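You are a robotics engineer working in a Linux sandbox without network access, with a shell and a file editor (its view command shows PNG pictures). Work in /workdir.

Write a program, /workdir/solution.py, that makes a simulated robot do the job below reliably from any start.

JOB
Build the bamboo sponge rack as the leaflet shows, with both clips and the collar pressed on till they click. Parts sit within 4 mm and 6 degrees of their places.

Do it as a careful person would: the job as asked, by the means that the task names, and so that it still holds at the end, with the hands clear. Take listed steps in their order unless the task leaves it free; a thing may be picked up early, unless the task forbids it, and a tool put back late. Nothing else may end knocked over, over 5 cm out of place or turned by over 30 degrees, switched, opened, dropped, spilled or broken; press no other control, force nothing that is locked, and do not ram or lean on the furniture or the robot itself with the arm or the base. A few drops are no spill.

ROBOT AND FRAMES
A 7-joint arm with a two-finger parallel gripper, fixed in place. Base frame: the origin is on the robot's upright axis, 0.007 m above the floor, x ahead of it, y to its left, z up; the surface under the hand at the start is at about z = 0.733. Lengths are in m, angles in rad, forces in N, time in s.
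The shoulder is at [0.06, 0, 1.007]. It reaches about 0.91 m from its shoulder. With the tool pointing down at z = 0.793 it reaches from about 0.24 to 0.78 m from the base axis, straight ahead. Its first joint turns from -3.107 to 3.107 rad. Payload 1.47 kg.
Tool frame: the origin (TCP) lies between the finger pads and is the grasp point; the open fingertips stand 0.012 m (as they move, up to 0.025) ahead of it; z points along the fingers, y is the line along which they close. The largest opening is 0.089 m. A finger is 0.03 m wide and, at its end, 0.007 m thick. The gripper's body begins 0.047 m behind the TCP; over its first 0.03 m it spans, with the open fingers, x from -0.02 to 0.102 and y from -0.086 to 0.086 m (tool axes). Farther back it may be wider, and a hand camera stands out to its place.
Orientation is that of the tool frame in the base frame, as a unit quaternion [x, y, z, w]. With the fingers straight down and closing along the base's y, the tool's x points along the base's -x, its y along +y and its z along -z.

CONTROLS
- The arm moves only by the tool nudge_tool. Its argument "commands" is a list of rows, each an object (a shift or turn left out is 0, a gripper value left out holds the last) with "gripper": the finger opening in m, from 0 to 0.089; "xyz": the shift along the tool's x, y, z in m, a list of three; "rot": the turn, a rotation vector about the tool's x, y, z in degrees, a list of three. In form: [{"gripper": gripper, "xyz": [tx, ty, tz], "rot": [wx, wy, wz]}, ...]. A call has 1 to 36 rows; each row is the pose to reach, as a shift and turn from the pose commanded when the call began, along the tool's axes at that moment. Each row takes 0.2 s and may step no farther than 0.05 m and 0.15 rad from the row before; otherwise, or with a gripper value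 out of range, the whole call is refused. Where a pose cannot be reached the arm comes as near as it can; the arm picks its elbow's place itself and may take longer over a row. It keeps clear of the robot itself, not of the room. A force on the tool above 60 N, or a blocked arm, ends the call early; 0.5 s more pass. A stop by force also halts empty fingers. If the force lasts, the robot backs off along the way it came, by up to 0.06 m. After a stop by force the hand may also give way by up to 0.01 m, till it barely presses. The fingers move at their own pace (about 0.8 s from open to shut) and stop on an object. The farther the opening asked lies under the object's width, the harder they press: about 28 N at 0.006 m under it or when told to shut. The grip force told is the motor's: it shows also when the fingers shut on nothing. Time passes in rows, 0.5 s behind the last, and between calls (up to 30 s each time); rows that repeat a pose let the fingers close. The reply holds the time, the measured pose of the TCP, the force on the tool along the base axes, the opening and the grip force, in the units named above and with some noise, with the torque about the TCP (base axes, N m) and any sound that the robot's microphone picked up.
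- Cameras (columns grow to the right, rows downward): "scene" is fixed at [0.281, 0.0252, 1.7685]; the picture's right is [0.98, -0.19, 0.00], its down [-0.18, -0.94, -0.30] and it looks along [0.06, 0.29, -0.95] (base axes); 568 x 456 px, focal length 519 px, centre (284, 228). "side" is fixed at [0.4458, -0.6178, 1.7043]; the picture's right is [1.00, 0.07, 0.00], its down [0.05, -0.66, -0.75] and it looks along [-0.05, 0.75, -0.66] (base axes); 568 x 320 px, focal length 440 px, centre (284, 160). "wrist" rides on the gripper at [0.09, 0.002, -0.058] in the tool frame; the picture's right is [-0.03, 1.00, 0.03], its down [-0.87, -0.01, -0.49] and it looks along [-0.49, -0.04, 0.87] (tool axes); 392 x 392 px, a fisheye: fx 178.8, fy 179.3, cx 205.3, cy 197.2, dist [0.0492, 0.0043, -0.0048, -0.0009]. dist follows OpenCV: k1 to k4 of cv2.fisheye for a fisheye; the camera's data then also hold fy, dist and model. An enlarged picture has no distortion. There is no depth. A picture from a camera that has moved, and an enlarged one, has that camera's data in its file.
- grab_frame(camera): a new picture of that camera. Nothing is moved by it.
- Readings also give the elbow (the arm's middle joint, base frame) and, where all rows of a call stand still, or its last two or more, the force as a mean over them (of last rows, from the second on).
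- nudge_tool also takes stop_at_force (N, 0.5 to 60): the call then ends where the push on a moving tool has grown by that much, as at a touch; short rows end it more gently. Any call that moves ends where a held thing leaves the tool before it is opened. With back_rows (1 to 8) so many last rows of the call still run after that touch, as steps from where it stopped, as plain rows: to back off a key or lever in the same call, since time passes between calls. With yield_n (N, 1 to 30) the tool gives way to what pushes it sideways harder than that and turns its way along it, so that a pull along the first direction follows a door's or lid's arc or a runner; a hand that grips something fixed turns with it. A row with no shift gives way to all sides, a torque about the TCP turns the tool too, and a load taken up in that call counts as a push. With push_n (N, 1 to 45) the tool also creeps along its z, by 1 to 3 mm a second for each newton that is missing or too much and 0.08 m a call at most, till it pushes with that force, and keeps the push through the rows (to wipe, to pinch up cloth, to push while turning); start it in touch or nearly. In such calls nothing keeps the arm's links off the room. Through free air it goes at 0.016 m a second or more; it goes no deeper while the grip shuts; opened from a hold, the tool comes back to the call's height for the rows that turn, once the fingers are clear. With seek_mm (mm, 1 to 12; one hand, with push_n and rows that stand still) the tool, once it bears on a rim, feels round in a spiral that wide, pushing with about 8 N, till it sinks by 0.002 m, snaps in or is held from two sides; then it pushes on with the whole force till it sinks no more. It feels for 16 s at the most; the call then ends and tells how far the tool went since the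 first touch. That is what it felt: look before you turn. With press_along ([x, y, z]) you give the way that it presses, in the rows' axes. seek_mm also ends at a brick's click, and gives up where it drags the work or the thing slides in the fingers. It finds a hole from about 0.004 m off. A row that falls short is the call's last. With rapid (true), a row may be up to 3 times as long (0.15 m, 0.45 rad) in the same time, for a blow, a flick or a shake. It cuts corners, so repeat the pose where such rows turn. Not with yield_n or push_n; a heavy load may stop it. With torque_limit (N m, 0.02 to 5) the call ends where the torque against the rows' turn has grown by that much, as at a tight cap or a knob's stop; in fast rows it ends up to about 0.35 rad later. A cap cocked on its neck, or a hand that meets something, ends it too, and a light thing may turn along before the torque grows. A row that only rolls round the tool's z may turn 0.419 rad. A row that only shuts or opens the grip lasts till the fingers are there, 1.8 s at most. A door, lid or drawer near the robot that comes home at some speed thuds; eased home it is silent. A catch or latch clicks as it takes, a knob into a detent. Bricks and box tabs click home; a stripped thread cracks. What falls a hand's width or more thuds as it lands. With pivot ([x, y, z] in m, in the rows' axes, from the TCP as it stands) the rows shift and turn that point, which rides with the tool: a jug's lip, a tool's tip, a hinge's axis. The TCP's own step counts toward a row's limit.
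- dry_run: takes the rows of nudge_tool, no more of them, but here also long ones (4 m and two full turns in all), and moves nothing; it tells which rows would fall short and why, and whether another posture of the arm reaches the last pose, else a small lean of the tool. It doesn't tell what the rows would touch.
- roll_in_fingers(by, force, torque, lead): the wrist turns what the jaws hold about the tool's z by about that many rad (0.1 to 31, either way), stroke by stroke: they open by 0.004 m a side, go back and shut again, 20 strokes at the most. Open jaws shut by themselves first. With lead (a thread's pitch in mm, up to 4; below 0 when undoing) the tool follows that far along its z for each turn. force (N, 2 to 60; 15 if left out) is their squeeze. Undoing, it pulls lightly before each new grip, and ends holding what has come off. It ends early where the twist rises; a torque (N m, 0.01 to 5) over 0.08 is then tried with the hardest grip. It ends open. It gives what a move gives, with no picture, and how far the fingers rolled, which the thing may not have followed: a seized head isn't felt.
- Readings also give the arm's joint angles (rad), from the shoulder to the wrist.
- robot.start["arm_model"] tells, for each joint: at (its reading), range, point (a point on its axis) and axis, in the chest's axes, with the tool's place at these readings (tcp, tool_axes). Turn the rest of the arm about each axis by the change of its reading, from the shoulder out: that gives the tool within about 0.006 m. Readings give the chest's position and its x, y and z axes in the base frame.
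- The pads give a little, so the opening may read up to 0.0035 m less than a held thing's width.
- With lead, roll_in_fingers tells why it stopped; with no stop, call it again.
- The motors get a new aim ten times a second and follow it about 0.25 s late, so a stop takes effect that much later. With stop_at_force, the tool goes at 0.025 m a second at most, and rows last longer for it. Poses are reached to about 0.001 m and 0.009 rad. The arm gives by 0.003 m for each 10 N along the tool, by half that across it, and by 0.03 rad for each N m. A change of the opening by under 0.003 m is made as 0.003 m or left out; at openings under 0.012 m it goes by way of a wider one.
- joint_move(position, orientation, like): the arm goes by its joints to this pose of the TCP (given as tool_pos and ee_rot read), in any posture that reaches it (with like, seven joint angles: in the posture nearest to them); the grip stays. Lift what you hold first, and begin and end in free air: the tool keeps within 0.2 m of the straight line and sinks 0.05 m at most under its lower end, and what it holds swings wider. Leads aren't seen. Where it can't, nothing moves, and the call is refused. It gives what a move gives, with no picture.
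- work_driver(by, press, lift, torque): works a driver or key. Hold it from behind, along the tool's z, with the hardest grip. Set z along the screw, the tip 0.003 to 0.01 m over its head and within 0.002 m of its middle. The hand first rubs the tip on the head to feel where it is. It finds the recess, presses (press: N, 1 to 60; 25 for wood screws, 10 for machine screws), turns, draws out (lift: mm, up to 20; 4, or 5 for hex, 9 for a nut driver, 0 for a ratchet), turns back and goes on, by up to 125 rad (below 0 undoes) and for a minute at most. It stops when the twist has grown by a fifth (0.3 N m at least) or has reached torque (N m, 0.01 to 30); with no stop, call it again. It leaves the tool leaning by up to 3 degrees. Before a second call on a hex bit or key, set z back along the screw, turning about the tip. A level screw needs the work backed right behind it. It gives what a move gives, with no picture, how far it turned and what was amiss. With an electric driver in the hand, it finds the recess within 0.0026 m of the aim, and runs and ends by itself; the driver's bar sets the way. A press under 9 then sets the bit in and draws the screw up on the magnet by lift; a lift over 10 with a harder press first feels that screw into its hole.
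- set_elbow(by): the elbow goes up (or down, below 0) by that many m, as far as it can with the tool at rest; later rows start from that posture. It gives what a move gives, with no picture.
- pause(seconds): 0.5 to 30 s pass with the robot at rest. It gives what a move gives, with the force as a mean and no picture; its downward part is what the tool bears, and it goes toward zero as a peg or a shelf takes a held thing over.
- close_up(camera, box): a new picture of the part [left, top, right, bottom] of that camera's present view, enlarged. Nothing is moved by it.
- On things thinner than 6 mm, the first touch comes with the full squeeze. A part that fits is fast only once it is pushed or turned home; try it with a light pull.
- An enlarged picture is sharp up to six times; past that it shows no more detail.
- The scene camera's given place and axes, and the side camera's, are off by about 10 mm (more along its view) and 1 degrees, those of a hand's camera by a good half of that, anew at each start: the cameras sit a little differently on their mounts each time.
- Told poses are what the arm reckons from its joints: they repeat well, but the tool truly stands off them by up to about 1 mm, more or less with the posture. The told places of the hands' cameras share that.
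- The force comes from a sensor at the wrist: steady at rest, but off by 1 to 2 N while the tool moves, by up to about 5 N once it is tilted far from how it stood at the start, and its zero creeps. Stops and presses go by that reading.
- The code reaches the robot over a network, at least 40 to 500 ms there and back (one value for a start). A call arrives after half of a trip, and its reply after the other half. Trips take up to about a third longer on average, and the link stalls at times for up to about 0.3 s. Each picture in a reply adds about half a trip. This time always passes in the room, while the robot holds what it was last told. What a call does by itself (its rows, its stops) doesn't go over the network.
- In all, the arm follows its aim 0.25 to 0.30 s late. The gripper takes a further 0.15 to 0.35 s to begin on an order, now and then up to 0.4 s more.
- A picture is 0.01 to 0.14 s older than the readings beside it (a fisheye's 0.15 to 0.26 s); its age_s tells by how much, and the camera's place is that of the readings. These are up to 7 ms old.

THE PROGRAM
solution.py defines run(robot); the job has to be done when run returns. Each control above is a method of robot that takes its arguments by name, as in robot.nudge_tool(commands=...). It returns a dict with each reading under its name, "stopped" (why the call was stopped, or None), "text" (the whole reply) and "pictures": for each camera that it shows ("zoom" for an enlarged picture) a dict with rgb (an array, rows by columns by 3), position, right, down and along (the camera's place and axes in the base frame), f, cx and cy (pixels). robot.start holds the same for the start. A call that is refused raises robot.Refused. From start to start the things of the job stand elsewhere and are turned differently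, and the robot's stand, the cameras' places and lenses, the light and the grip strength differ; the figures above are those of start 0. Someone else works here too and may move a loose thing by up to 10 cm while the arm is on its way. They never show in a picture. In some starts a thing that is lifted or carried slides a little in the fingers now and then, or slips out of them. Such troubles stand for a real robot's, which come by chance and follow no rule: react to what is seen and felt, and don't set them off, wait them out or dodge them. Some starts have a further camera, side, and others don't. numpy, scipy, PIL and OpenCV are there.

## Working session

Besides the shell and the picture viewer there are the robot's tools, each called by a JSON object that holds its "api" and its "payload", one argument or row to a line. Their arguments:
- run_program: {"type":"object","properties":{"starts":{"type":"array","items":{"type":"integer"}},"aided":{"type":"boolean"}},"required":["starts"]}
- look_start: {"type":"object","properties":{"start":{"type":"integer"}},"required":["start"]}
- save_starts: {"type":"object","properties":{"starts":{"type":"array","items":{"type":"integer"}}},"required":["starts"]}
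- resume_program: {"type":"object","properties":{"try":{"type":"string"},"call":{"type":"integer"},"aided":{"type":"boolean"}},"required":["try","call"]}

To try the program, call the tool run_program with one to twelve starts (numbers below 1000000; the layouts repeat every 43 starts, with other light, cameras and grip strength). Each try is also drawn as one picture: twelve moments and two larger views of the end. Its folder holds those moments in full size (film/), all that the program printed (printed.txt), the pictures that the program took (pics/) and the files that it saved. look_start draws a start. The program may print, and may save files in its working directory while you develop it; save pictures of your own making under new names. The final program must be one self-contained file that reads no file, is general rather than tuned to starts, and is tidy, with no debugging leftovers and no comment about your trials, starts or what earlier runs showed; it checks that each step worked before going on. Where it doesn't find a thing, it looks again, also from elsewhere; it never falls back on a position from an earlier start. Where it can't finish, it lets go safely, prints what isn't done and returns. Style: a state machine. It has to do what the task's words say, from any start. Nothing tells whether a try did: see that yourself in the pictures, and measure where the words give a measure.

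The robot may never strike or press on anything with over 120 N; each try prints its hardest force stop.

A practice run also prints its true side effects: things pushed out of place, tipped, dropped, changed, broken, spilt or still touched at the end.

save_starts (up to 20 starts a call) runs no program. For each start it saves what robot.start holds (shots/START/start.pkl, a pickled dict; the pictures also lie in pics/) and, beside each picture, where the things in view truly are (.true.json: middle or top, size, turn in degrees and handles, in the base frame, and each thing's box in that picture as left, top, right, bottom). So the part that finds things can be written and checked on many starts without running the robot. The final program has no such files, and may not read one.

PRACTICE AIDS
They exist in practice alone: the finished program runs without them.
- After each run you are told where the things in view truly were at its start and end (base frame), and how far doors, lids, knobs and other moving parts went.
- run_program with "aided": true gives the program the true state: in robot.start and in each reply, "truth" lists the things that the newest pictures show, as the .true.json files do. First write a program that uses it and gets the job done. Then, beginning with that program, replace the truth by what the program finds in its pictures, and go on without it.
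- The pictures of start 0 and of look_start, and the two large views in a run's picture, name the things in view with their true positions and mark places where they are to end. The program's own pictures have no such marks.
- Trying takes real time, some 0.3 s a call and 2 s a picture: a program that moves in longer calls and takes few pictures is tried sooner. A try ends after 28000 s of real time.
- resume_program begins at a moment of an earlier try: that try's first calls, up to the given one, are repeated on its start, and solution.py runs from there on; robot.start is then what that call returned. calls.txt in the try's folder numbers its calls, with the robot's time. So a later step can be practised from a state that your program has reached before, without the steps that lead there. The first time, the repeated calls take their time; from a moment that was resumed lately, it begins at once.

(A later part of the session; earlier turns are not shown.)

```bash
cd /workdir && cat src/g_world.py && cat dev_log.py && cat build.sh
```

```text
# -------------------------------------------------------------------------------------- the world

Area = namedtuple("Area", "low high")
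Area.__doc__ = "Two corners of a part of the table, in the rack's millimetres."
WORK_AREA = Area((-500, -190), (440, 230))
WIDE_AREA = Area((-650, -330), (620, 330))
RACK_AREA = Area((-200, -130), (200, 130))
BOARD_TURNS = np.arange(-30, 30, 0.5)
GRAIN = 1.6 * MM
SURE, LIKELY = 0.57, 0.42       # a find that ends the search; one that will do if none is better

Find = namedtuple("Find", "pose sure count")
Find.__doc__ = "A part's fitted pose, how sure that is from 0 to 1, and how many edge points were in view."
SURENESS = operator.attrgetter("sure")


class World:
    """The rack's base, what stands around it, and the parts."""

    def __init__(self, rack, scale):
        self.scale = scale
        self.base, self.board = base_shape().done(scale), board_shape().done(scale)
        self.level, self.table = rack[2, 3], rack[2, 3] - BOARD * scale * MM
        self.kinds = catalogue(scale)
        self.parts = [Part(kind) for kind in self.kinds.values() for _ in range(kind.count)]
        self.seats = leaflet_seats(self.kinds, scale)
        self.leaflet = NOTHING
        self._place(rack)

    def _place(self, rack):
        self.rack = rack
        table = Solid([pose((*rack[:2, 3], self.table - 0.1))], [(2, 2, 0.1)])
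        base, board = self.base.solid.at(rack), self.board.solid.at(rack)
        self.slabs, self.ridges = Solid.union([base[0], board[0], table]), Solid.union([base[1:], board[1:]])
        self.site = Solid(base.frames[0], base.halves[0] + (-0.005, -0.005, 0.2))     # the room over the base

    def spot(self, x, y, z=0.0):
        """A point given in the rack's millimetres."""
        return carry(self.rack, np.array([x, y, z]) * self.scale * MM)

    def known(self, but=()):
        return [part for part in self.parts if part.pose is not None and part not in but]

    def loose(self, but=()):
        return self.known([*but, *[seat.part for seat in self.seats]])

    def lost(self, kind):
        return [part for part in self.parts if part.kind is kind and part.pose is None]

    def open_seats(self):
        return [seat for seat in self.seats if seat.part is None]

    def fill(self, seat, part):
        seat.part, part.pose = part, self.rack @ seat.place

    @contextlib.contextmanager
    def imagined(self):
        """What is done to the parts and seats in this block is undone after it."""
        poses, fillings = [part.pose for part in self.parts], [seat.part for seat in self.seats]
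        try:
            yield
        finally:
            for part, seat, frame, filling in zip(self.parts, self.seats, poses, fillings):
                part.pose, seat.part = frame, filling

    def clutter(self, but=()):
        """All that stands on the table, the board and the base's plate."""
        return Solid.union([self.ridges, self.leaflet, *[part.solid for part in self.known(but)]])

    def solid(self, but=()):
        return Solid.union([self.slabs, self.clutter(but)])

    def screen(self, but=()):
        """What may hide a part; the ground is taken a little lower, so as not to bury one."""
        ground = Solid.union([self.slabs, self.ridges]).at(pose(-2 * MM * Z))
        return Solid.union([ground, *[part.solid for part in self.known(but)]])

    def floor(self, points):
        """The height of the table, the board or the base's plate under each point."""
        x, y, _ = carry(inverse(self.rack), points).T / (self.scale * MM)
        on_board, on_base = (np.abs(x) < 389) & (np.abs(y - 9.5) < 149), (np.abs(x) < 150) & (np.abs(y) < 86)
        return self.table + (BOARD * on_board + PLATE * on_base) * self.scale * MM

    def laid(self, kind, frame, sight=Z):
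        """The pose in which a part comes to rest when it is let down along a line of sight."""
        for _ in range(3):
            points = carry(frame, np.concatenate([kind.shape.points, 0.97 * kind.shape.skin]))
            x, y, _ = (points - frame[:3, 3]).T
            rise, *tilt = linprog([1, 0, 0], np.c_[-np.ones(len(x)), -y, x], points[:, 2] - self.floor(points),
                                  bounds=[(None, None), (-0.2, 0.2), (-0.2, 0.2)]).x
            frame = shifted(turned(frame, (*tilt, 0)), rise * sight)
        return frame

    def register(self, view):
        """Corrects a wide view's camera by where it shows the base and the board."""
        front, span = inverse(view.camera) @ self.rack, view.eye[2] - self.level

        def in_camera(values):
            return pose(values[:3], values[3:]) @ front

        sights = [Sight(view, shape, in_camera, self.screen()) for shape in (self.base, self.board)]
        fit = fit_edges(sights, [MM] * 3 + [MM / span] * 2 + [0.003])
        view.camera = self.rack @ inverse(in_camera(fit.values))

    def board_motion(self, view):
        """How the board, with the base on it, has been moved on the table; None if it has not."""
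        front, screen = inverse(view.camera), self.screen()

        def near(guess, spread):
            def moved(values):
                return guess @ pose((*values[:2], 0), values[2] * Z)

            sights = [Sight(view, shape, lambda values: front @ moved(values), screen.at(guess @ inverse(self.rack)))
                      for shape in (self.base, self.board)]
            fit = fit_edges(sights, [spread, spread, spread / 0.3])
            return Find(moved(fit.values), fit.support, fit.count)

        there = near(self.rack, 0.7 * MM)
        if there.sure > SURE:
            return None
        leads = Chart(view, self.board, self.rack, (0.13, 0.13), 3 * MM).match("wood", yawed(0 * X, BOARD_TURNS), 6)
        best = max([there] + [near(lead, 3 * MM) for _, lead in leads], key=SURENESS)
        if best.sure < max(1.15 * there.sure, LIKELY) or within(best.pose, self.rack, 2 * MM, 0.5):
            return None
        return best.pose @ inverse(self.rack)

    def taken_along(self, frame, motion):
        """Where a thing ends when the board moves."""
        return motion @ frame if self.floor(frame[:3, 3]) > self.table + MM else frame

    def move_board(self, motion):
        for part in self.known():
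            part.pose = self.taken_along(part.pose, motion)
        self._place(motion @ self.rack)

    def find_leaflet(self, views):
        """Places the leaflet; unseen, it is taken to stand close behind the board."""
        shape = leaflet_shape().done(1)
        usual = pose(self.spot(0, 235, -3), self.rack[:3, :3])
        best, support = usual @ pose(-0.04 * Y), 0.3
        for view in views:
            chart = Chart(view, shape, usual, (0.18, 0.08), 0.002)
            for _, lead in chart.match("white", yawed(0 * X, np.arange(-20, 20, 0.7)), 3):
                found, fit = fit_pose(shape, lead, [view], [0.005, 0.005, 0.008, 0.03, 0.002, 0.015],
                                      shifts=along_sight(view, lead), tries=100)
                if fit.support > support and fit.count > 100:
                    best, support = found, fit.support
        self.leaflet = shape.solid.at(best)

    def refit(self, part, guess, views, spread, **options):
        """A part's pose fitted near a guess, and how sure that is, from 0 to 1."""
        kind, screen = part.kind, self.screen(but=[part])
        found, fit = fit_pose(kind.shape, guess, views, spread, screen, **options)
        tints = [0.0]
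        for view in views:
            points = carry(found, kind.shape.skin)
            pixels = view.project(points)
            hidden = Solid.union([screen, view.blind]).hides(points, view.eye)
            columns, rows = pixels[view.holds(pixels) & ~hidden].round().astype(int).T
            tints += list(view.tinted(kind.tint)[rows, columns])
        seen = min(1.0, fit.count / (0.2 * len(kind.shape.points)))
        return Find(kind.squared(found), fit.support * min(1.0, 1.5 * np.mean(tints)) * seen, fit.count)

    def hollowness(self, part, frame, views):
        """How dark the views are where the part would have its opening: from -1 to 1, and 0 if none shows that."""
        shape, votes = part.kind.shape, []
        rim, inside = carry(frame, shape.mouth)
        for view in views if len(rim) else ():
            shown = view.holds(view.project(rim)) & (unit(view.eye - rim) @ unit(rim.mean(0) - frame[:3, 3]) > 0.25)
            shown &= ~Solid.union([self.screen(but=[part]), view.blind]).hides((rim + inside) / 2, view.eye)
            if shown.mean() > 0.5:
                contrast = view.tones(rim[shown]) - view.tones(inside[shown])
                votes.append(np.clip((np.median(contrast) - 0.6) / 0.25, -1, 1))
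        return np.mean(votes) if votes else 0.0

    def way_up(self, part, find, views):
        """Of the attitudes that look nearly alike, the one that the views bear out; in doubt, upright or unchanged."""
        def merit(way):
            edges = max(way.sure - 0.5 * max(map(SURENESS, ways)), 0.01) * way.count
            odds = 1 + 0.03 * way.pose[2, 2] + 0.08 * (way is ways[0])
            return edges * odds * 2.5 ** self.hollowness(part, way.pose, views)

        ways = [self.refit(part, find.pose @ pose(turn=turn), views, [MM] * 3 + [0.02] * 3)
                for turn in (0 * X, *part.kind.twins)]
        return max(ways, key=merit)

    def locate(self, seat, views, newcomer):
        """A seat's pose, from where the views show the base and the parts that it rests on."""
        nominal = self.rack @ seat.place
        bearers = [(self.base, pose(), None)] + [(other.kind.shape, other.place, other.part) for other in seat.on]

        def bearer(values, number):
            frame = shifted(turned(self.rack, values[3:6], nominal[:3, 3]), values[:3]) @ bearers[number][1]
            return frame @ pose(*values.reshape(-1, 2, 3)[number]) if number else frame

        def sight(view, number):
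            front, (shape, _, part) = inverse(view.camera), bearers[number]
            return Sight(view, shape, lambda values: front @ bearer(values, number), self.screen(but=[part, newcomer]))

        sights = [sight(view, number) for view in views for number in range(len(bearers))]
        fit = fit_edges(sights, [1.5 * MM] * 3 + [0.005] * 3 + ([0.5 * MM] * 3 + [0.006] * 3) * len(seat.on), 40)
        if not seat.on:
            return Find(bearer(fit.values, 0) @ seat.place, fit.support, fit.count)
        offsets = [(seat.place - other.place)[:3, 3] * (0, 1, 1) for other in seat.on]
        ends = np.array([bearer(fit.values, number) @ pose(offset) for number, offset in enumerate(offsets, 1)])
        swing = turn_onto(ends[0, :3, 0], (ends[-1] - ends[0])[:3, 3])
        return Find(pose(ends[:, :3, 3].mean(0), turned(ends[0], swing)[:3, :3]), fit.support, fit.count)

    def grounded(self, part, find, views, shifts):
        """The find with the part at rest on the ground, unless the pictures speak against that."""
        rested = self.refit(part, self.laid(part.kind, find.pose, shifts[:, 2]), views,
                            [MM, MM, 0.3 * MM, 0.003, 0.003, 0.02], shifts=shifts, turns=np.eye(3))
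        return rested._replace(sure=max(rested.sure, find.sure)) if rested.sure > 0.8 * find.sure else find

    def _leads(self, kind, rest, view, area):
        """Rough poses of a kind of part, lying in one way, that one view suggests."""
        lying = carry(pose(turn=rest.turn), kind.shape.corners)
        height = lying[:, 2].max()
        grain = GRAIN * max(1.0, (height / 0.025) ** 0.5)
        step = rest.step or np.degrees(1.7 * grain / np.linalg.norm(lying[:, :2], axis=1).max())
        attitudes = yawed(rest.turn, np.arange(0, rest.span, step))
        half = np.clip(1.2 * grain * (view.eye[2] - self.level) / height, 0.02, 0.16)
        low, high = np.multiply(area, self.scale * MM)
        counts = np.ceil((high - low) / (2 * half))
        leads = []
        for index in np.ndindex(*counts.astype(int)):
            cell = self.rack @ pose((*low + (high - low) * np.add(index, 0.5) / counts, height - 4 * MM))
            if view.holds(view.project(cell[:3, 3]), -half * view.focal / distance(view.camera, cell)):
                chart = Chart(view, kind.shape, cell, (high - low) / counts / 2, grain)
                leads += chart.match(kind.tint, attitudes, 12)
        return [lead for _, lead in sorted(leads, key=lambda lead: -lead[0])]

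    def _odd_leads(self, kind, views, area):
        """Rough poses of a kind of part that may lie on or lean against other things."""
        things = [(self.base, self.rack), (self.board, self.rack), *[(p.kind.shape, p.pose) for p in self.known()]]
        traces = []
        for view in views:
            known = []
            for shape, frame in things:
                points, tangents, _ = shape.edges_from(carry(inverse(frame), view.eye))
                known += [carry(frame, points + k * shape.step * MM / 3 * tangents) for k in (-1, 0, 1)]
            traces.append(Traces(view, kind.tint, np.concatenate(known), self.leaflet, self.level))
        x, y = np.random.default_rng(0).uniform(area.low, area.high, (20000, 2)).T
        z = np.random.default_rng(1).triangular(-BOARD, 0, 130, len(x))
        return rummage(kind.shape, traces, carry(self.rack, np.c_[x, y, z] * self.scale * MM), self.table)

    def _follow_up(self, part, lead, view, views):
        """The best fit near a lead, also trying the part slid along itself, rolled and turned over."""
        size = np.abs(part.kind.shape.corners).max(0)
        lying, lengthwise = np.abs(lead[2, :3]) @ size, np.eye(3)[size.argmax()]
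        turns = np.minimum(0.12, 0.005 / np.maximum(size[[1, 2, 0]], size[[2, 0, 1]]))
        if lying > 0.04:
            turns *= np.maximum(np.abs(lead[2, :3]), 0.3)

        def near(guess):
            spread = [1.3 * GRAIN, 1.3 * GRAIN, 0.004, *turns]
            return self.refit(part, guess, views, spread, shifts=along_sight(view, guess), tries=60)

        best = max(near(lead), near(self.laid(part.kind, lead, along_sight(view, lead)[:, 2])), key=SURENESS)
        for slide in (0, 8, -8, 18, -18, 8, -8) if size.max() > 0.06 else (0,):
            if best.sure > 0.2:
                best = max(best, near(best.pose @ pose(slide * MM * lengthwise)), key=SURENESS)
        if best.sure > 0.3:
            rolled = near(best.pose @ pose(turn=QUARTER * lengthwise))
            best = max((self.way_up(part, find, views) for find in (best, rolled) if find.sure > 0.3), key=SURENESS)
            best = self.grounded(part, best, views, along_sight(view, best.pose))
        return best

    def recheck(self, part, views):
        """Follows a loose part that the views should show, or notes that it is gone."""
        shifts = along_sight(views[0], part.pose)
        find = self.refit(part, part.pose, views, [1.2 * MM] * 3 + [0.015] * 3, shifts=shifts)
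        if find.count > 0.2 * len(part.kind.shape.points):
            if find.sure > 0.5:
                find = self.grounded(part, self.way_up(part, find, views), views, shifts)
            else:
                find = self._follow_up(part, part.pose, views[0], views)
            part.pose = find.pose if find.sure > 0.33 else None
        return find

    def compare(self, part, goal, views, margin=1.1):
        """The part fitted at a goal, or where it is taken to be if that is better by a margin, and its offset."""
        there = self.refit(part, goal, views, [0.8 * MM] * 3 + [0.01] * 3)
        near = self.refit(part, part.pose, views, [2 * MM] * 3 + [0.025] * 3, tries=80)
        find = there if margin * there.sure > near.sure else near
        return find, min(part.kind.offset(find.pose, goal, view.eye) for view in views)

    def verify(self, seat, views):
        """Empties a seat if the views show that its part has left it. A part that others hold down stays."""
        part = seat.part
        others = Solid.union([other.part.solid for other in self.seats if other.part and other is not seat])
        if part.solid.at(pose(0.012 * Z)).gap(others) > -2 * MM:
            find, offset = self.compare(part, part.pose, views, 1.35)
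            astray = offset > part.kind.play + MM and not part.clicked
            if find.count > 0.2 * len(part.kind.shape.points) and (find.sure < 0.25 or astray):
                seat.part, part.pose = None, find.pose if find.sure > 0.4 else None

    def drift(self, seat, views):
        """Follows a seated part along the rack's length; tells how far it has gone from its place."""
        part, place, way = seat.part, self.rack @ seat.place, self.rack[:3, 0]
        find = self.refit(part, place, views, [4 * MM, MM, MM, 0.005, 0.005, 0.005], shifts=place[:3, :3], tries=120)
        drift = (find.pose - place)[:3, 3] @ way if find.sure > 0.3 else 0.0
        part.pose = shifted(place, drift * way)
        return drift

    def refresh(self, views):
        for part in self.loose():
            self.recheck(part, views)
        for seat in self.seats:
            if seat.part:
                self.verify(seat, views)

    def _accept(self, kind, finds, least):
        """Gives lost parts the surest of the finds that rest on something and overlap nothing."""
        for find in sorted(finds, key=lambda find: -find.sure - 0.06 * find.pose[2, 2]):
            if self.lost(kind) and find.sure > least:
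                resting = -0.003 < kind.shape.solid.at(find.pose).gap(self.solid()) < 0.006
                if resting and all(distance(find.pose, part.pose) > 0.005 for part in self.known()):
                    self.lost(kind)[0].pose = find.pose

    def _pursue(self, kind, leads, view, views):
        """Follows up the first few leads that are not inside something; gives what was found."""
        finds, tried, most = [], [], 3 + 3 * len(self.lost(kind))
        for lead in leads:
            body = kind.shape.solid.at(shifted(lead, 0.004 * along_sight(view, lead)[:, 2]))
            if body.gap(self.solid()) > -0.008 and sum(body.gap(other) < -0.004 for other in tried) < 3:
                tried.append(body)
                finds.append(self._follow_up(self.lost(kind)[0], lead, view, views))
                self._accept(kind, finds[-1:], SURE)
            if not self.lost(kind) or len(tried) == most:
                break
        return finds

    def search(self, views, area):
        """Looks for the lost parts: first as they lie on level ground, then in any attitude."""
        finds = {kind: [] for kind in self.kinds.values()}
        for kind in finds:
            for rest, view in itertools.product(kind.rests, views):
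                tall = carry(pose(turn=rest.turn), kind.shape.corners)[:, 2].max() > 0.03
                if self.lost(kind) and (view is views[0] or not tall):
                    finds[kind] += self._pursue(kind, self._leads(kind, rest, view, area), view, views)
        for kind in finds:
            if self.lost(kind):
                finds[kind] += self._pursue(kind, self._odd_leads(kind, views, area), views[0], views)
        for least, kind in itertools.product((0.52, 0.47, LIKELY), finds):
            self._accept(kind, finds[kind], least)




# ---- dev hooks
import time, pickle, os
np.set_printoptions(precision=1, suppress=True, linewidth=170)
LOG = open('log.txt', 'w'); T0 = time.time(); J = [None]; N = [0]
def log(*a): print(*a, file=LOG, flush=True)
def rel(a, b):
    R = J[0].world.rack[:3, :3].T
    return f"{R @ (b[:3,3]-a[:3,3])*1e3}{np.degrees(R @ turn_of(b @ inverse(a)))}"
def pack(o):
    if isinstance(o, View): return dict(rgb=o.rgb, f=o.focal, cx=o.centre[0]+.5, cy=o.centre[1]+.5, camera=o.camera, blind=(o.blind.frames, o.blind.halves), tool=o.tool)
    if isinstance(o, (list, tuple)): return [pack(x) for x in o]
    if isinstance(o, dict): return {k: pack(x) for k, x in o.items()}
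    return o
def snapshot():
    j = J[0]; w = j.world; ix = lambda L, x: L.index(x) if x in L else None
    return dict(rack=w.rack, scale=w.scale, poses=[p.pose for p in w.parts], seats=[ix(w.parts, s.part) for s in w.seats], leaflet=(w.leaflet.frames, w.leaflet.halves),
                errors=j.arm.errors, clicked=[p.clicked for p in w.parts], origin=j.origin, held=ix(w.parts, j.mover.held), hold=j.mover.hold, opening=j.arm.opening, aim=j.arm.aim, joints=j.arm.joints, mount=j.arm.mount,
                plan=j.plan and tuple(j.plan._replace(part=ix(w.parts, j.plan.part), seat=ix(w.seats, j.plan.seat))))
def hook(cls, name, after=None, before=None):
    old = getattr(cls, name)
    def new(self, *a, **k):
        b = before(self, *a, **k) if before else None
        r = old(self, *a, **k)
        if after: after(self, r, b, *a, **k)
        return r
    setattr(cls, name, new)
def b_step(self, state):
    J[0] = self; log(f"== {state.name} real {time.time()-T0:.0f} sim {self.arm.reading['time_s']:.1f}")
    pickle.dump((state.name, snapshot()), open(f"state_{self.arm.reading['time_s']:07.1f}_{state.name}.pkl", 'wb')) if state.name in ('CHOOSE','SURVEY','INSERT','INSPECT') else None
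def a_step(self, r, b, state):
    w = self.world
    if r is State.RECOVER: log('   TROUBLE')
    if state is State.SURVEY: log('   ' + '; '.join(f"{p.kind.name[-6:]} " + ('LOST' if p.pose is None else f"{(inverse(w.rack)@p.pose)[:3,3]*1e3}T{np.degrees(np.arccos(np.clip(p.pose[2,2],-1,1))):.0f}") for p in w.parts if p not in [s.part for s in w.seats]))
    if r is State.APPROACH:
        p = self.plan; log(f"   PLAN {p.part.kind.name} seat {w.seats.index(p.seat) if p.seat else None} cost {p.cost:.1f} from {(inverse(w.rack)@p.part.pose)[:3,3]*1e3} to {(inverse(w.rack)@p.goal)[:3,3]*1e3} w {p.width*1e3:.0f} open {p.opening*1e3:.0f} lean {np.degrees([lean_of(T@inverse(p.hold)) for T in (p.part.pose,p.goal)])} tcp {inverse(p.hold)[:3,3]*1e3}")
hook(Job, 'step', a_step, b_step)
def a_look(self, r, b, name, *a, **k):
    if r and J[0]:
        N[0] += 1; pickle.dump((pack(r), snapshot()), open(f'v{N[0]:03d}.pkl', 'wb')); log(f'   view {N[0]} {name} {r[0].rgb.shape[:2]}')
hook(Arm, 'look', a_look)
def a_note(self, r, b, reply, steady):
    extra = [l for l in reply['text'].split('\n') if l.strip() and not l.startswith(('time_s','tool_pos','ee_rot','ft_','mean force','grip_w','finger_f','joint ang','elbow','chest','joints allow','stopped in row'))] + [(k, reply[k]) for k in reply if 'sound' in k]
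    log(f"      t {reply['time_s']:.1f} at {(inverse(J[0].world.rack)@self.tool)[:3,3]*1e3} F {np.array(reply['ft_force'])} w {reply['grip_width']*1e3:.1f} {'STOP '+reply['stopped'].replace('the force on the tool changed by as much as was asked','touch').split(';')[0] if reply['stopped'] else ''} {str(extra or '')[:150]}")
hook(Arm, '_note', a_note)
hook(World, 'recheck', lambda s, r, b, part, views: log(f"   recheck {part.kind.name} sure {r.sure:.2f} n {r.count} moved {rel(b, part.kind.nearest(r.pose,b))}"), lambda s, part, views: part.pose)
hook(World, 'locate', lambda s, r, b, seat, views, p: log(f"   locate sure {r.sure:.2f} n {r.count} off {rel(s.rack@seat.place, r.pose)}" + (f" part-seat {rel(seat.kind.nearest(r.pose,p.pose), p.pose)}" if p.pose is not None else '')))
hook(World, '_follow_up', lambda s, r, b, part, *a: log(f"   follow {part.kind.name} sure {r.sure:.2f} n {r.count} at {(inverse(s.rack)@r.pose)[:3,3]*1e3} up {r.pose[2,:3]} real {time.time()-T0:.0f}"))
hook(World, 'compare', lambda s, r, b, part, goal, views: log(f"   verify {part.kind.name} sure {LAST[-2].sure:.2f}/{LAST[-1].sure:.2f} n {r[0].count} offset {r[1]*1e3:.1f} off {rel(goal, part.kind.nearest(r[0].pose,goal))}"))
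SUP = []
_fe = fit_edges
def fit_edges(*a, **k):
    r = _fe(*a, **k); SUP.append(round(r.support, 2)); return r
hook(World, 'board_motion', lambda s, r, b, view: log(f"   board {SUP} {'' if r is None else 'MOVED ' + rel(s.rack, r @ s.rack)}"), lambda s, view: SUP.clear())
LAST = []
hook(World, 'refit', lambda s, r, b, *a, **k: LAST.append(r))
hook(Job, 'see_hold', lambda s, r, b, views: log(f"   hold sure {[round(f.sure,2) for f in LAST]} n {LAST[-1].count} change {(s.mover.hold@inverse(b))[:3,3]*1e3}{np.degrees(turn_of(s.mover.hold@inverse(b)))}"), lambda s, views: (LAST.clear(), s.mover.hold)[1])
hook(Job, 'sits', lambda s, r, b, *a, **k: log(f"   sits {r}"))
DROPS = eval(open('/workdir/DROPS').read()).get(int(os.getcwd().split('start')[-1].split('_')[0]), []) if os.path.exists('/workdir/DROPS') else []
RNG = np.random.default_rng()
def b_carry(j):
    if j.plan.seat and j.world.seats.index(j.plan.seat) in DROPS:
        DROPS.remove(j.world.seats.index(j.plan.seat)); arm = j.arm
        goal = shifted(j.plan.goal, (j.plan.part.kind.entry + 0.025) * Z) @ inverse(j.mover.hold)
        a, b = j.mover._route(goal, arm.kinematics.solve(goal[None])[0][0], j.mover.load()); arm.swing(*a)
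        q = a[1] + RNG.uniform(.0, .7) * (b[1] - a[1]); arm.swing(arm.kinematics.forward(q[None])[0][0], q)
        q = q + .1 * (b[1] - a[1]); step = inverse(arm.aim) @ arm.kinematics.forward(q[None])[0][0]; step[:3, 3] -= step[:3, 3] @ arm.aim[2, :3] * arm.aim[2, :3]
        step = pose(unit(step[:3, 3]) * .025, unit(turn_of(step)) * min(.14, np.linalg.norm(turn_of(step))))
        arm._note(arm.robot.nudge_tool(commands=[{'xyz': (k * step[:3, 3]).tolist(), 'rot': np.degrees(k * turn_of(step)).tolist(), 'gripper': j.plan.width + .02} for k in (0, 1, 2, 3)]), True); arm._lose_aim(); arm.grip(max(0, j.plan.width - .01)); log('   DROPPED'); raise Trouble('practice drop')
hook(Job, 'carry', None, b_carry)
hook(Job, 'step', lambda s, r, b, state: setattr(s, 'troubles', s.troubles - (len(DROPS) < b)), lambda s, state: len(DROPS))
_run = run
def run(robot):
    if os.path.exists('/workdir/resume.pkl') and robot.start['time_s'] > 1:
        name, s = pickle.load(open('/workdir/resume.pkl', 'rb')); j = J[0] = Job(robot); w = World(s['rack'], s['scale']); j.adopt(w)
        j.arm.errors, j.arm.aim, j.arm.mount, j.oriented = s['errors'], s['aim'], s['mount'], True; w.leaflet = Solid(*s['leaflet']); j.adopt(w)
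        get = lambda L, i: None if i is None else L[i]
        for p, q, P, i in zip(w.parts, w.seats, s['poses'], s['seats']): p.pose, q.part = P, get(w.parts, i)
        for p, c in zip(w.parts, s.get('clicked', [])): p.clicked = c
        j.origin = s.get('origin')
        j.mover.held, j.mover.hold = get(w.parts, s['held']), s['hold']
        if s['plan']: p = Plan(*s['plan']); j.plan = p._replace(part=get(w.parts, p.part), seat=get(w.seats, p.seat))
        state = State[name]
    else:
        j = J[0] = Job(robot); state = State.ORIENT
    while state is not State.DONE and not os.path.exists('/workdir/STOP') and j.troubles < int(open('/workdir/MAXTROUBLE').read()):
        state = j.step(state)
    print('real', round(time.time()-T0), 'troubles', j.troubles, 'open', len(j.world.open_seats()))
#!/bin/bash
cd /workdir; cat src/*.py > solution.py
if [ "$1" = dev ]; then cat $2 >> solution.py; fi
python3 -m py_compile solution.py
```

```bash
cd /workdir && cat src/e_arm.py src/h_move.py
```

```text
# ---------------------------------------------------------------------------------------- the arm

WIDEST = 0.089
SETTLE_FORCE, PRESS_FORCE = 7.0, 45.0
CREEP = 1.5 * MM        # the length of a row where a touch is to be felt
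ROUGH_BOARD = 0.75       # a first guess at the height of the work


class Trouble(Exception):
    """A step did not work out; the job goes on from a fresh look."""


def fingertip(opening):
    """How far the fingertips stand ahead of the TCP."""
    return float(np.sqrt(0.055 ** 2 - (0.0355 - (WIDEST - opening) / 2) ** 2) - 0.03)


def finger_shape(opening):
    """The fingers' outline as the wrist camera sees it, in the tool frame."""
    shape = Shape(1.0)
    tip, pad = fingertip(opening) / MM, opening / 2 / MM
    chains = [[(15.1, 2.2, -1.7), (15.1, 7.2, -1.7), (15.1, 7.2, -14)],
              [(13, 0, -1.7), (-14.7, 0, -1.7), (-14.7, 0, -31)]]
    for side, chain in itertools.product((-1, 1), chains):
        corners = np.add(chain, (0, pad, tip)) * (1, side, 1)
        for a, b in zip(corners, corners[1:]):
            shape.line(a, b, X, X)
        shape.fill((-14, side * (pad + 1), tip - 30), (14, side * (pad + 7), tip - 3))
    return shape.done(1)


def hand_solid(opening, mount):
    """The hand in the tool frame, as it hides things; with a mount, as it needs room: with camera and hull."""
    tip, pad = fingertip(opening) / MM, opening / 2 / MM
    boxes = [[(-22, -45, -77), (22, 45, -47)], [(-39, -53, -150), (39, 53, -77)],
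             [(-66, -22, -145), (-39, 22, -90)], [(-47, -47, -290), (47, 47, -150)]]
    knuckle = np.interp(pad, (0, 12, 22, 44), (58, 55, 53, 42))
    steps = [(0, 16, 7.2), (16, 38, 11.5), (38, 46, 20), (46, 56, 34), (56, 64, 44), (64, tip + 100, knuckle)]
    for side, (near, far, thick) in itertools.product((-1, 1), steps):
        boxes.append([(-16, side * pad, tip - far), (16, side * (pad + thick), tip - near)])
    if mount is None:
        return Solid.of_corners(np.array(boxes) * MM)
    lens = mount[:3, 3] / MM
    boxes += [[lens + (-13, -14, -38), lens + (27, 14, 12)], [(39, -8, -130), lens + (10, 8, -30)]]
    backs = [pose(np.multiply((0, side * (pad + 7.2), tip), MM), side * 0.42 * X) @ pose((0, -side * 3 * MM, -0.03))
             for side in (-1, 1)]
    return Solid.union([Solid.of_corners(np.array(boxes) * MM), Solid(backs, [(0.016, 3 * MM, 0.03)] * 2)])


def limb_solid(points):
    """Upper arm, forearm and wrist, from the points on the joints' axes."""
    frames, halves = [], []
    for a, b, radius in ((0, 3, 0.075), (3, 5, 0.065), (5, 6, 0.05)):
        way = points[b] - points[a]
        frames.append(pose(points[a] + way / 2, turn_onto(Z, way)))
        halves.append((radius, radius, np.linalg.norm(way) / 2 + (0.05 if b < 6 else 0)))
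    return Solid(frames, halves)


def pointing_down(yaw, lean=0.0):
    """The tool's axes with its x (the camera's side) at the yaw, leaning about its y."""
    return (pose(turn=yaw * Z) @ pose(turn=np.pi * X) @ pose(turn=lean * Y))[:3, :3]


class Arm:
    """Moves the robot and takes its pictures."""

    def __init__(self, robot):
        self.robot, self.reading = robot, robot.start
        self.kinematics = Kinematics(robot.start)
        self.aim = pose(robot.start["tool_pos"], self.kinematics.tool[:3, :3])
        self.frames = {name: robot.grab_frame(camera=name)["pictures"][name] for name in ("scene", "wrist")}
        self.mount = inverse(self.aim) @ camera_pose(self.frames["wrist"])
        self.errors = {"scene": np.eye(4), "wrist": np.eye(4)}    # each camera's true pose in its told one
        self.steady, self.clicked, self.tare = True, False, np.zeros(3)

    @property
    def joints(self):
        return np.array(self.reading["joint angles"])

    @property
    def opening(self):
        return float(np.clip(self.reading["grip_width"], 0, WIDEST))

    @property
    def force(self):
        return np.array(self.reading.get("mean force", self.reading["ft_force"])) - self.tare

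    @property
    def tool(self):
        return pose(self.reading["tool_pos"], Rotation.from_quat(self.reading["ee_rot"]).as_matrix())

    def _note(self, reply, steady):
        self.reading, self.steady = reply, steady
        for sound in re.findall("click|snap|pop", " ".join(re.findall("heard.*", reply["text"]))):
            self.clicked = sound != "pop"

    def _lose_aim(self):
        """After a move that fell short, takes the pose where the arm comes to rest as the commanded one."""
        self.rest()
        self.aim = self.tool

    def glide(self, goal, pace=0.04, touch=None):
        """Moves straight to the goal, `pace` metres a row; tells whether it got there without a stop."""
        while True:
            step = inverse(self.aim) @ goal
            shift, turn = step[:3, 3], turn_of(step)
            count = 1 + int(max(np.linalg.norm(shift) / pace, np.linalg.norm(turn) / min(0.13, 8 * pace)))
            shares = np.minimum(np.arange(1, count + 3) / count, 1)[:36]
            rows = [{"xyz": (share * shift).tolist(), "rot": np.degrees(share * turn).tolist()} for share in shares]
            guard = {"stop_at_force": float(touch)} if touch else {}
            self._note(self.robot.nudge_tool(commands=rows, **guard), steady=True)
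            self.aim = self.aim @ pose(shares[-1] * shift, shares[-1] * turn)
            astray = distance(self.aim, self.tool) > 0.015 + 1.5 * MM * np.linalg.norm(self.force)
            if astray or self.reading["stopped"] or "out of reach" in self.reading["text"]:
                self._lose_aim()
                return False
            if shares[-1] == 1:
                return True

    def move(self, goal, pace=0.04):
        if not self.glide(goal, pace):
            raise Trouble("the arm was held up")

    def swing(self, goal, joints):
        """Moves by the joints to a pose, in a given posture."""
        if np.allclose(goal, self.aim, atol=1e-4) and np.abs(joints - self.joints).max() < 0.2:
            return
        try:
            reply = self.robot.joint_move(position=goal[:3, 3].tolist(), like=joints.tolist(),
                                          orientation=Rotation.from_matrix(goal[:3, :3]).as_quat().tolist())
        except self.robot.Refused as refusal:
            if np.abs(joints - self.joints).max() < 0.4:
                raise Trouble(f"the arm cannot go there: {refusal}") from refusal
            halfway = (joints + self.joints) / 2
            self.swing(self.kinematics.forward(halfway[None])[0][0], halfway)
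            self.swing(goal, joints)
            return
        self._note(reply, steady=False)
        self.aim = goal
        if reply["stopped"] or distance(goal, self.tool) > 0.005:
            self._lose_aim()
            raise Trouble("the arm was held up")

    def lower(self, goal):
        """Creeps from free air toward the goal till a touch; forces count from what was felt in the air."""
        self.tare += self.force
        self.glide(goal, CREEP, touch=6)

    def press(self, level, force):
        """Presses down in steps, giving way to the side, till a click, the force or the level; then eases off."""
        start = self.aim
        while not self.clicked and self.force[2] < force and self.tool[2, 3] > level:
            give = np.clip(0.6 * self.force[:2], -2, 2)
            if distance(self.aim, start) > 0.06 or not self.glide(shifted(self.aim, np.append(give, -3.5) * MM), CREEP):
                break
        if distance(self.aim, self.tool) > 2 * MM:
            self.glide(pose(self.tool[:3, 3] - MM * Z, start[:3, :3]), 3 * CREEP)

    def grip(self, opening):
        row = {"gripper": float(np.clip(opening, 0, WIDEST))}
        self._note(self.robot.nudge_tool(commands=[row] * 4), steady=True)

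    def rest(self):
        self._note(self.robot.pause(seconds=0.5), steady=True)

    def body(self, joints):
        """The whole arm in a posture."""
        tools, _, points = self.kinematics.forward(joints[None])
        return Solid.union([limb_solid(points[0]), hand_solid(self.opening, self.mount).at(tools[0])])

    def _close_up(self, name, low, high):
        data = self.frames[name]
        corners = np.array(list(itertools.product(*zip(low, high))))
        if data.get("model") == "fisheye":
            corners = cv2.fisheye.distortPoints(corners[None], np.eye(3), np.array(data["dist"], float))[0]
        pixels = corners * (data["f"], data.get("fy", data["f"])) + (data["cx"], data["cy"])
        box = np.clip(np.sort(pixels, axis=0)[1:3] + [[-2], [2]], 0, data["rgb"].shape[1::-1])
        return self.robot.close_up(camera=name, box=box.round().astype(int).ravel().tolist())["pictures"]["zoom"]

    def _mosaic(self, name, low, high, tiles):
        """One picture of a window, given in tangents, pieced together from close-ups."""
        need = (high - low) / self.frames[name]["rgb"].shape[1::-1]
        counts = np.ceil(tiles * need / need.max() - 0.2).clip(1).astype(int)
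        focal = float((counts / need).min())
        cuts = [np.linspace(0, size, n + 1).astype(int) for size, n in zip((high - low) * focal, counts)]
        rgb = np.zeros((cuts[1][-1], cuts[0][-1], 3), np.uint8)
        for (left, right), (top, bottom) in itertools.product(*[zip(cut, cut[1:]) for cut in cuts]):
            left, top = max(0, left - 6), max(0, top - 6)
            corner = low + np.divide((left, top), focal)
            tile = self._close_up(name, corner, low + np.divide((right, bottom), focal))
            ratio = tile["f"] / focal
            warp = np.c_[ratio * np.eye(2), corner * tile["f"] + (tile["cx"], tile["cy"]) + (ratio - 1) / 2]
            piece = cv2.warpAffine(tile["rgb"].astype(np.float32), warp, (int(right - left), int(bottom - top)),
                                   flags=cv2.INTER_CUBIC | cv2.WARP_INVERSE_MAP, borderMode=cv2.BORDER_REPLICATE)
            place = rgb[top:bottom, left:right]
            shared = place.any(2)
            place[:] = np.clip(piece * (place[shared].sum(0) + 1) / (piece[shared].sum(0) + 1), 0, 255).round()
        return {**tile, "rgb": rgb, "f": focal, "cx": -low[0] * focal, "cy": -low[1] * focal}

    def look(self, name, points, margin=0.01, tiles=1):
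        """A list with a close view of the points; it is empty if the camera does not have them in view."""
        data = self.frames[name]
        told = self.aim @ self.mount if name == "wrist" else camera_pose(data)
        field = (np.array([(0, 0), data["rgb"].shape[1::-1]]) - (data["cx"], data["cy"])) / data["f"]
        local = carry(inverse(told @ self.errors[name]), points)
        depth = np.maximum(local[:, 2:], 0.02)
        low = np.clip(((local[:, :2] - margin) / depth).min(0), *field.clip(-1.1, 1.1))
        high = np.clip(((local[:, :2] + margin) / depth).max(0), *field.clip(-1.1, 1.1))
        if (high - low).min() * data["f"] < 16:
            return []
        if not self.steady:
            self.rest()
        picture = self._mosaic(name, low, high, tiles) if tiles > 1 else self._close_up(name, low, high)
        told = camera_pose(picture)
        if name == "scene":
            return [View(picture, told @ self.errors[name], self.body(self.joints))]
        tool = told @ inverse(self.mount)
        hand = hand_solid(self.opening, None).at(tool)
        return [View(picture, told @ self.errors[name], Solid(hand.frames, hand.halves + 0.4 * MM), tool)]


# ----------------------------------------------------------------------------------------- routes

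HEADROOM = 0.18     # above the board; the rack does not stand as high
SAFE_GAP = 0.022


class Mover:
    """Takes the arm, and what it carries, from place to place clear of all that is known."""

    def __init__(self, arm, world):
        self.arm, self.world = arm, world
        self.held, self.hold = None, None       # the part in the fingers, and its pose in the tool frame

    def load(self):
        """The hand and what it carries, in the tool frame."""
        carried = self.held.kind.shape.solid.at(self.hold) if self.held else NOTHING
        return Solid.union([hand_solid(self.arm.opening, self.arm.mount), carried])

    def _gaps(self, start, end, load, obstacles):
        """The gaps to the obstacles along a swing, and the tool's level distances from the swing's two ends."""
        tools, _, points = self.arm.kinematics.forward(np.linspace(start, end, 12 + int(12 * np.abs(end - start).max())))
        gaps = [Solid.union([load.at(tool), limb_solid(links)]).gap(obstacles) for tool, links in zip(tools, points)]
        return np.array(gaps), np.linalg.norm(tools[:, :2, 3] - tools[[0, -1], None, :2, 3], axis=2)

    def _raised(self, tool, joints, load, level, obstacles):
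        """Stops over a pose from which the load clears a level: straight over it, else leaning in or drawn in."""
        rise = max(0.0, level - load.at(tool).corners()[:, 2].min())
        inward = unit((self.arm.kinematics.shoulder - tool[:3, 3]) * (1, 1, 0))
        stops = np.array([turned(shifted(tool, rise * Z + way * inward), lean * np.cross(Z, inward))
                          for way in (0, 0.03, -0.03, 0.07, 0.12, 0.18) for lean in (0, 0.15, 0.3)])
        for stop, posture, room in zip(stops, *self.arm.kinematics.follow(stops, joints)):
            if room > 0.01:
                gaps, ways = self._gaps(joints, posture, load, obstacles)
                if (gaps > np.minimum(min(gaps[0] - 2 * MM, 3 * MM) + 0.15 * ways[0], SAFE_GAP)).all():
                    yield stop, posture

    def _route(self, goal, joints, arriving):
        """Two stops on the way to the goal: over everything with an empty hand, as low as is clear with a part."""
        arm, world, leaving = self.arm, self.world, self.load()
        obstacles = world.solid(but=[self.held])
        low = (0.035, 0.055, 0.08, 0.12, 0.16) if self.held and len(world.known()) == len(world.parts) else ()
        for height in (*low, HEADROOM, HEADROOM + 0.05, HEADROOM + 0.11):
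            stops = [itertools.islice(self._raised(*end, world.level + height, obstacles), 1 if height in low else 3)
                     for end in ((arm.aim, arm.joints, leaving), (goal, joints, arriving))]
            for first, second in itertools.product(*stops):
                gaps, ways = self._gaps(first[1], second[1], Solid.union([leaving, arriving]), obstacles)
                if (gaps > np.minimum(0.01 + 0.15 * ways.min(0), SAFE_GAP)).all():
                    return first, second
        raise Trouble("there is no clear way for the arm")

    def travel(self, goal, joints=None, opening=None):
        """Goes to the goal; an empty hand can take a new opening on the way."""
        arm = self.arm
        if joints is None:
            (joints,), (room,) = arm.kinematics.solve(goal[None])
            if room < 0.01:
                raise Trouble("that is out of the arm's reach")
        first, second = self._route(goal, joints, self.load() if opening is None else hand_solid(opening, arm.mount))
        arm.swing(*first)
        if opening is not None:
            arm.grip(opening)
        arm.swing(*second)
        straight_down = np.allclose(second[0][:2], goal[:2]) and distance(second[0], goal) > 0.03
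        if straight_down and not arm.glide(goal, 0.01, touch=8):
            raise Trouble("the hand met something on its way down")
        arm.swing(goal, joints)

    def view(self, point, span, yaws, leans=(25, 15, 35, 5, 45)):
        """Aims the wrist camera at a point from `span` away, at the first yaw and lean (degrees) in reach."""
        arm, world = self.arm, self.world
        goals = []
        for yaw, lean in itertools.product(yaws, leans):
            tool = pose(turn=world.rack[:3, :3] @ pointing_down(*np.radians([yaw, lean])))
            sight = (tool @ arm.mount)[:3, 2]
            tool = shifted(tool, point - carry(tool @ arm.mount, span * Z))
            short = world.level + HEADROOM - self.load().at(tool).corners()[:, 2].min()
            goals.append(shifted(tool, max(0.0, short) * sight / sight[2]))
        for goal, joints, room in zip(goals, *arm.kinematics.solve(np.array(goals), swivels=(0.0,))):
            if room > 2 * JOINT_ROOM and arm.body(joints).gap(world.clutter()) > SAFE_GAP:
                with contextlib.suppress(Trouble):
                    self.travel(goal, joints)
                    return True
        return False

    def stand_aside(self):
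        """Takes the arm out of the scene camera's sight of the board."""
        arm, middle = self.arm, self.world.rack[:3, 3]
        shoulder = arm.kinematics.shoulder
        ahead = np.arctan2(*(middle - shoulder)[1::-1])
        area = carry(pose(middle, ahead * Z), list(itertools.product(np.linspace(-0.22, 0.22, 8),
                                                                     np.linspace(-0.52, 0.52, 18), [0])))
        goals = np.array([pose(carry(pose(shoulder, bearing * Z), (out, 0, 0.02)), pointing_down(bearing + side))
                          for bearing in ahead + np.radians([-75, -60, -45, 45, 60, 75])
                          for out in (0.3, 0.4) for side in (-QUARTER, QUARTER)])
        postures, room = arm.kinematics.solve(goals, swivels=(0.0,))
        hidden = np.array([arm.body(joints).hides(area, np.array(arm.frames["scene"]["position"])).mean()
                           for joints in postures])
        costs = 10 * hidden + 0.1 * np.abs(postures - arm.joints).max(1) + 0.3 * postures[:, 0] ** 2
        for best in np.argsort(costs + 100 * (room < 2 * JOINT_ROOM))[:8]:
            with contextlib.suppress(Trouble):
                return self.travel(goals[best], postures[best])
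```

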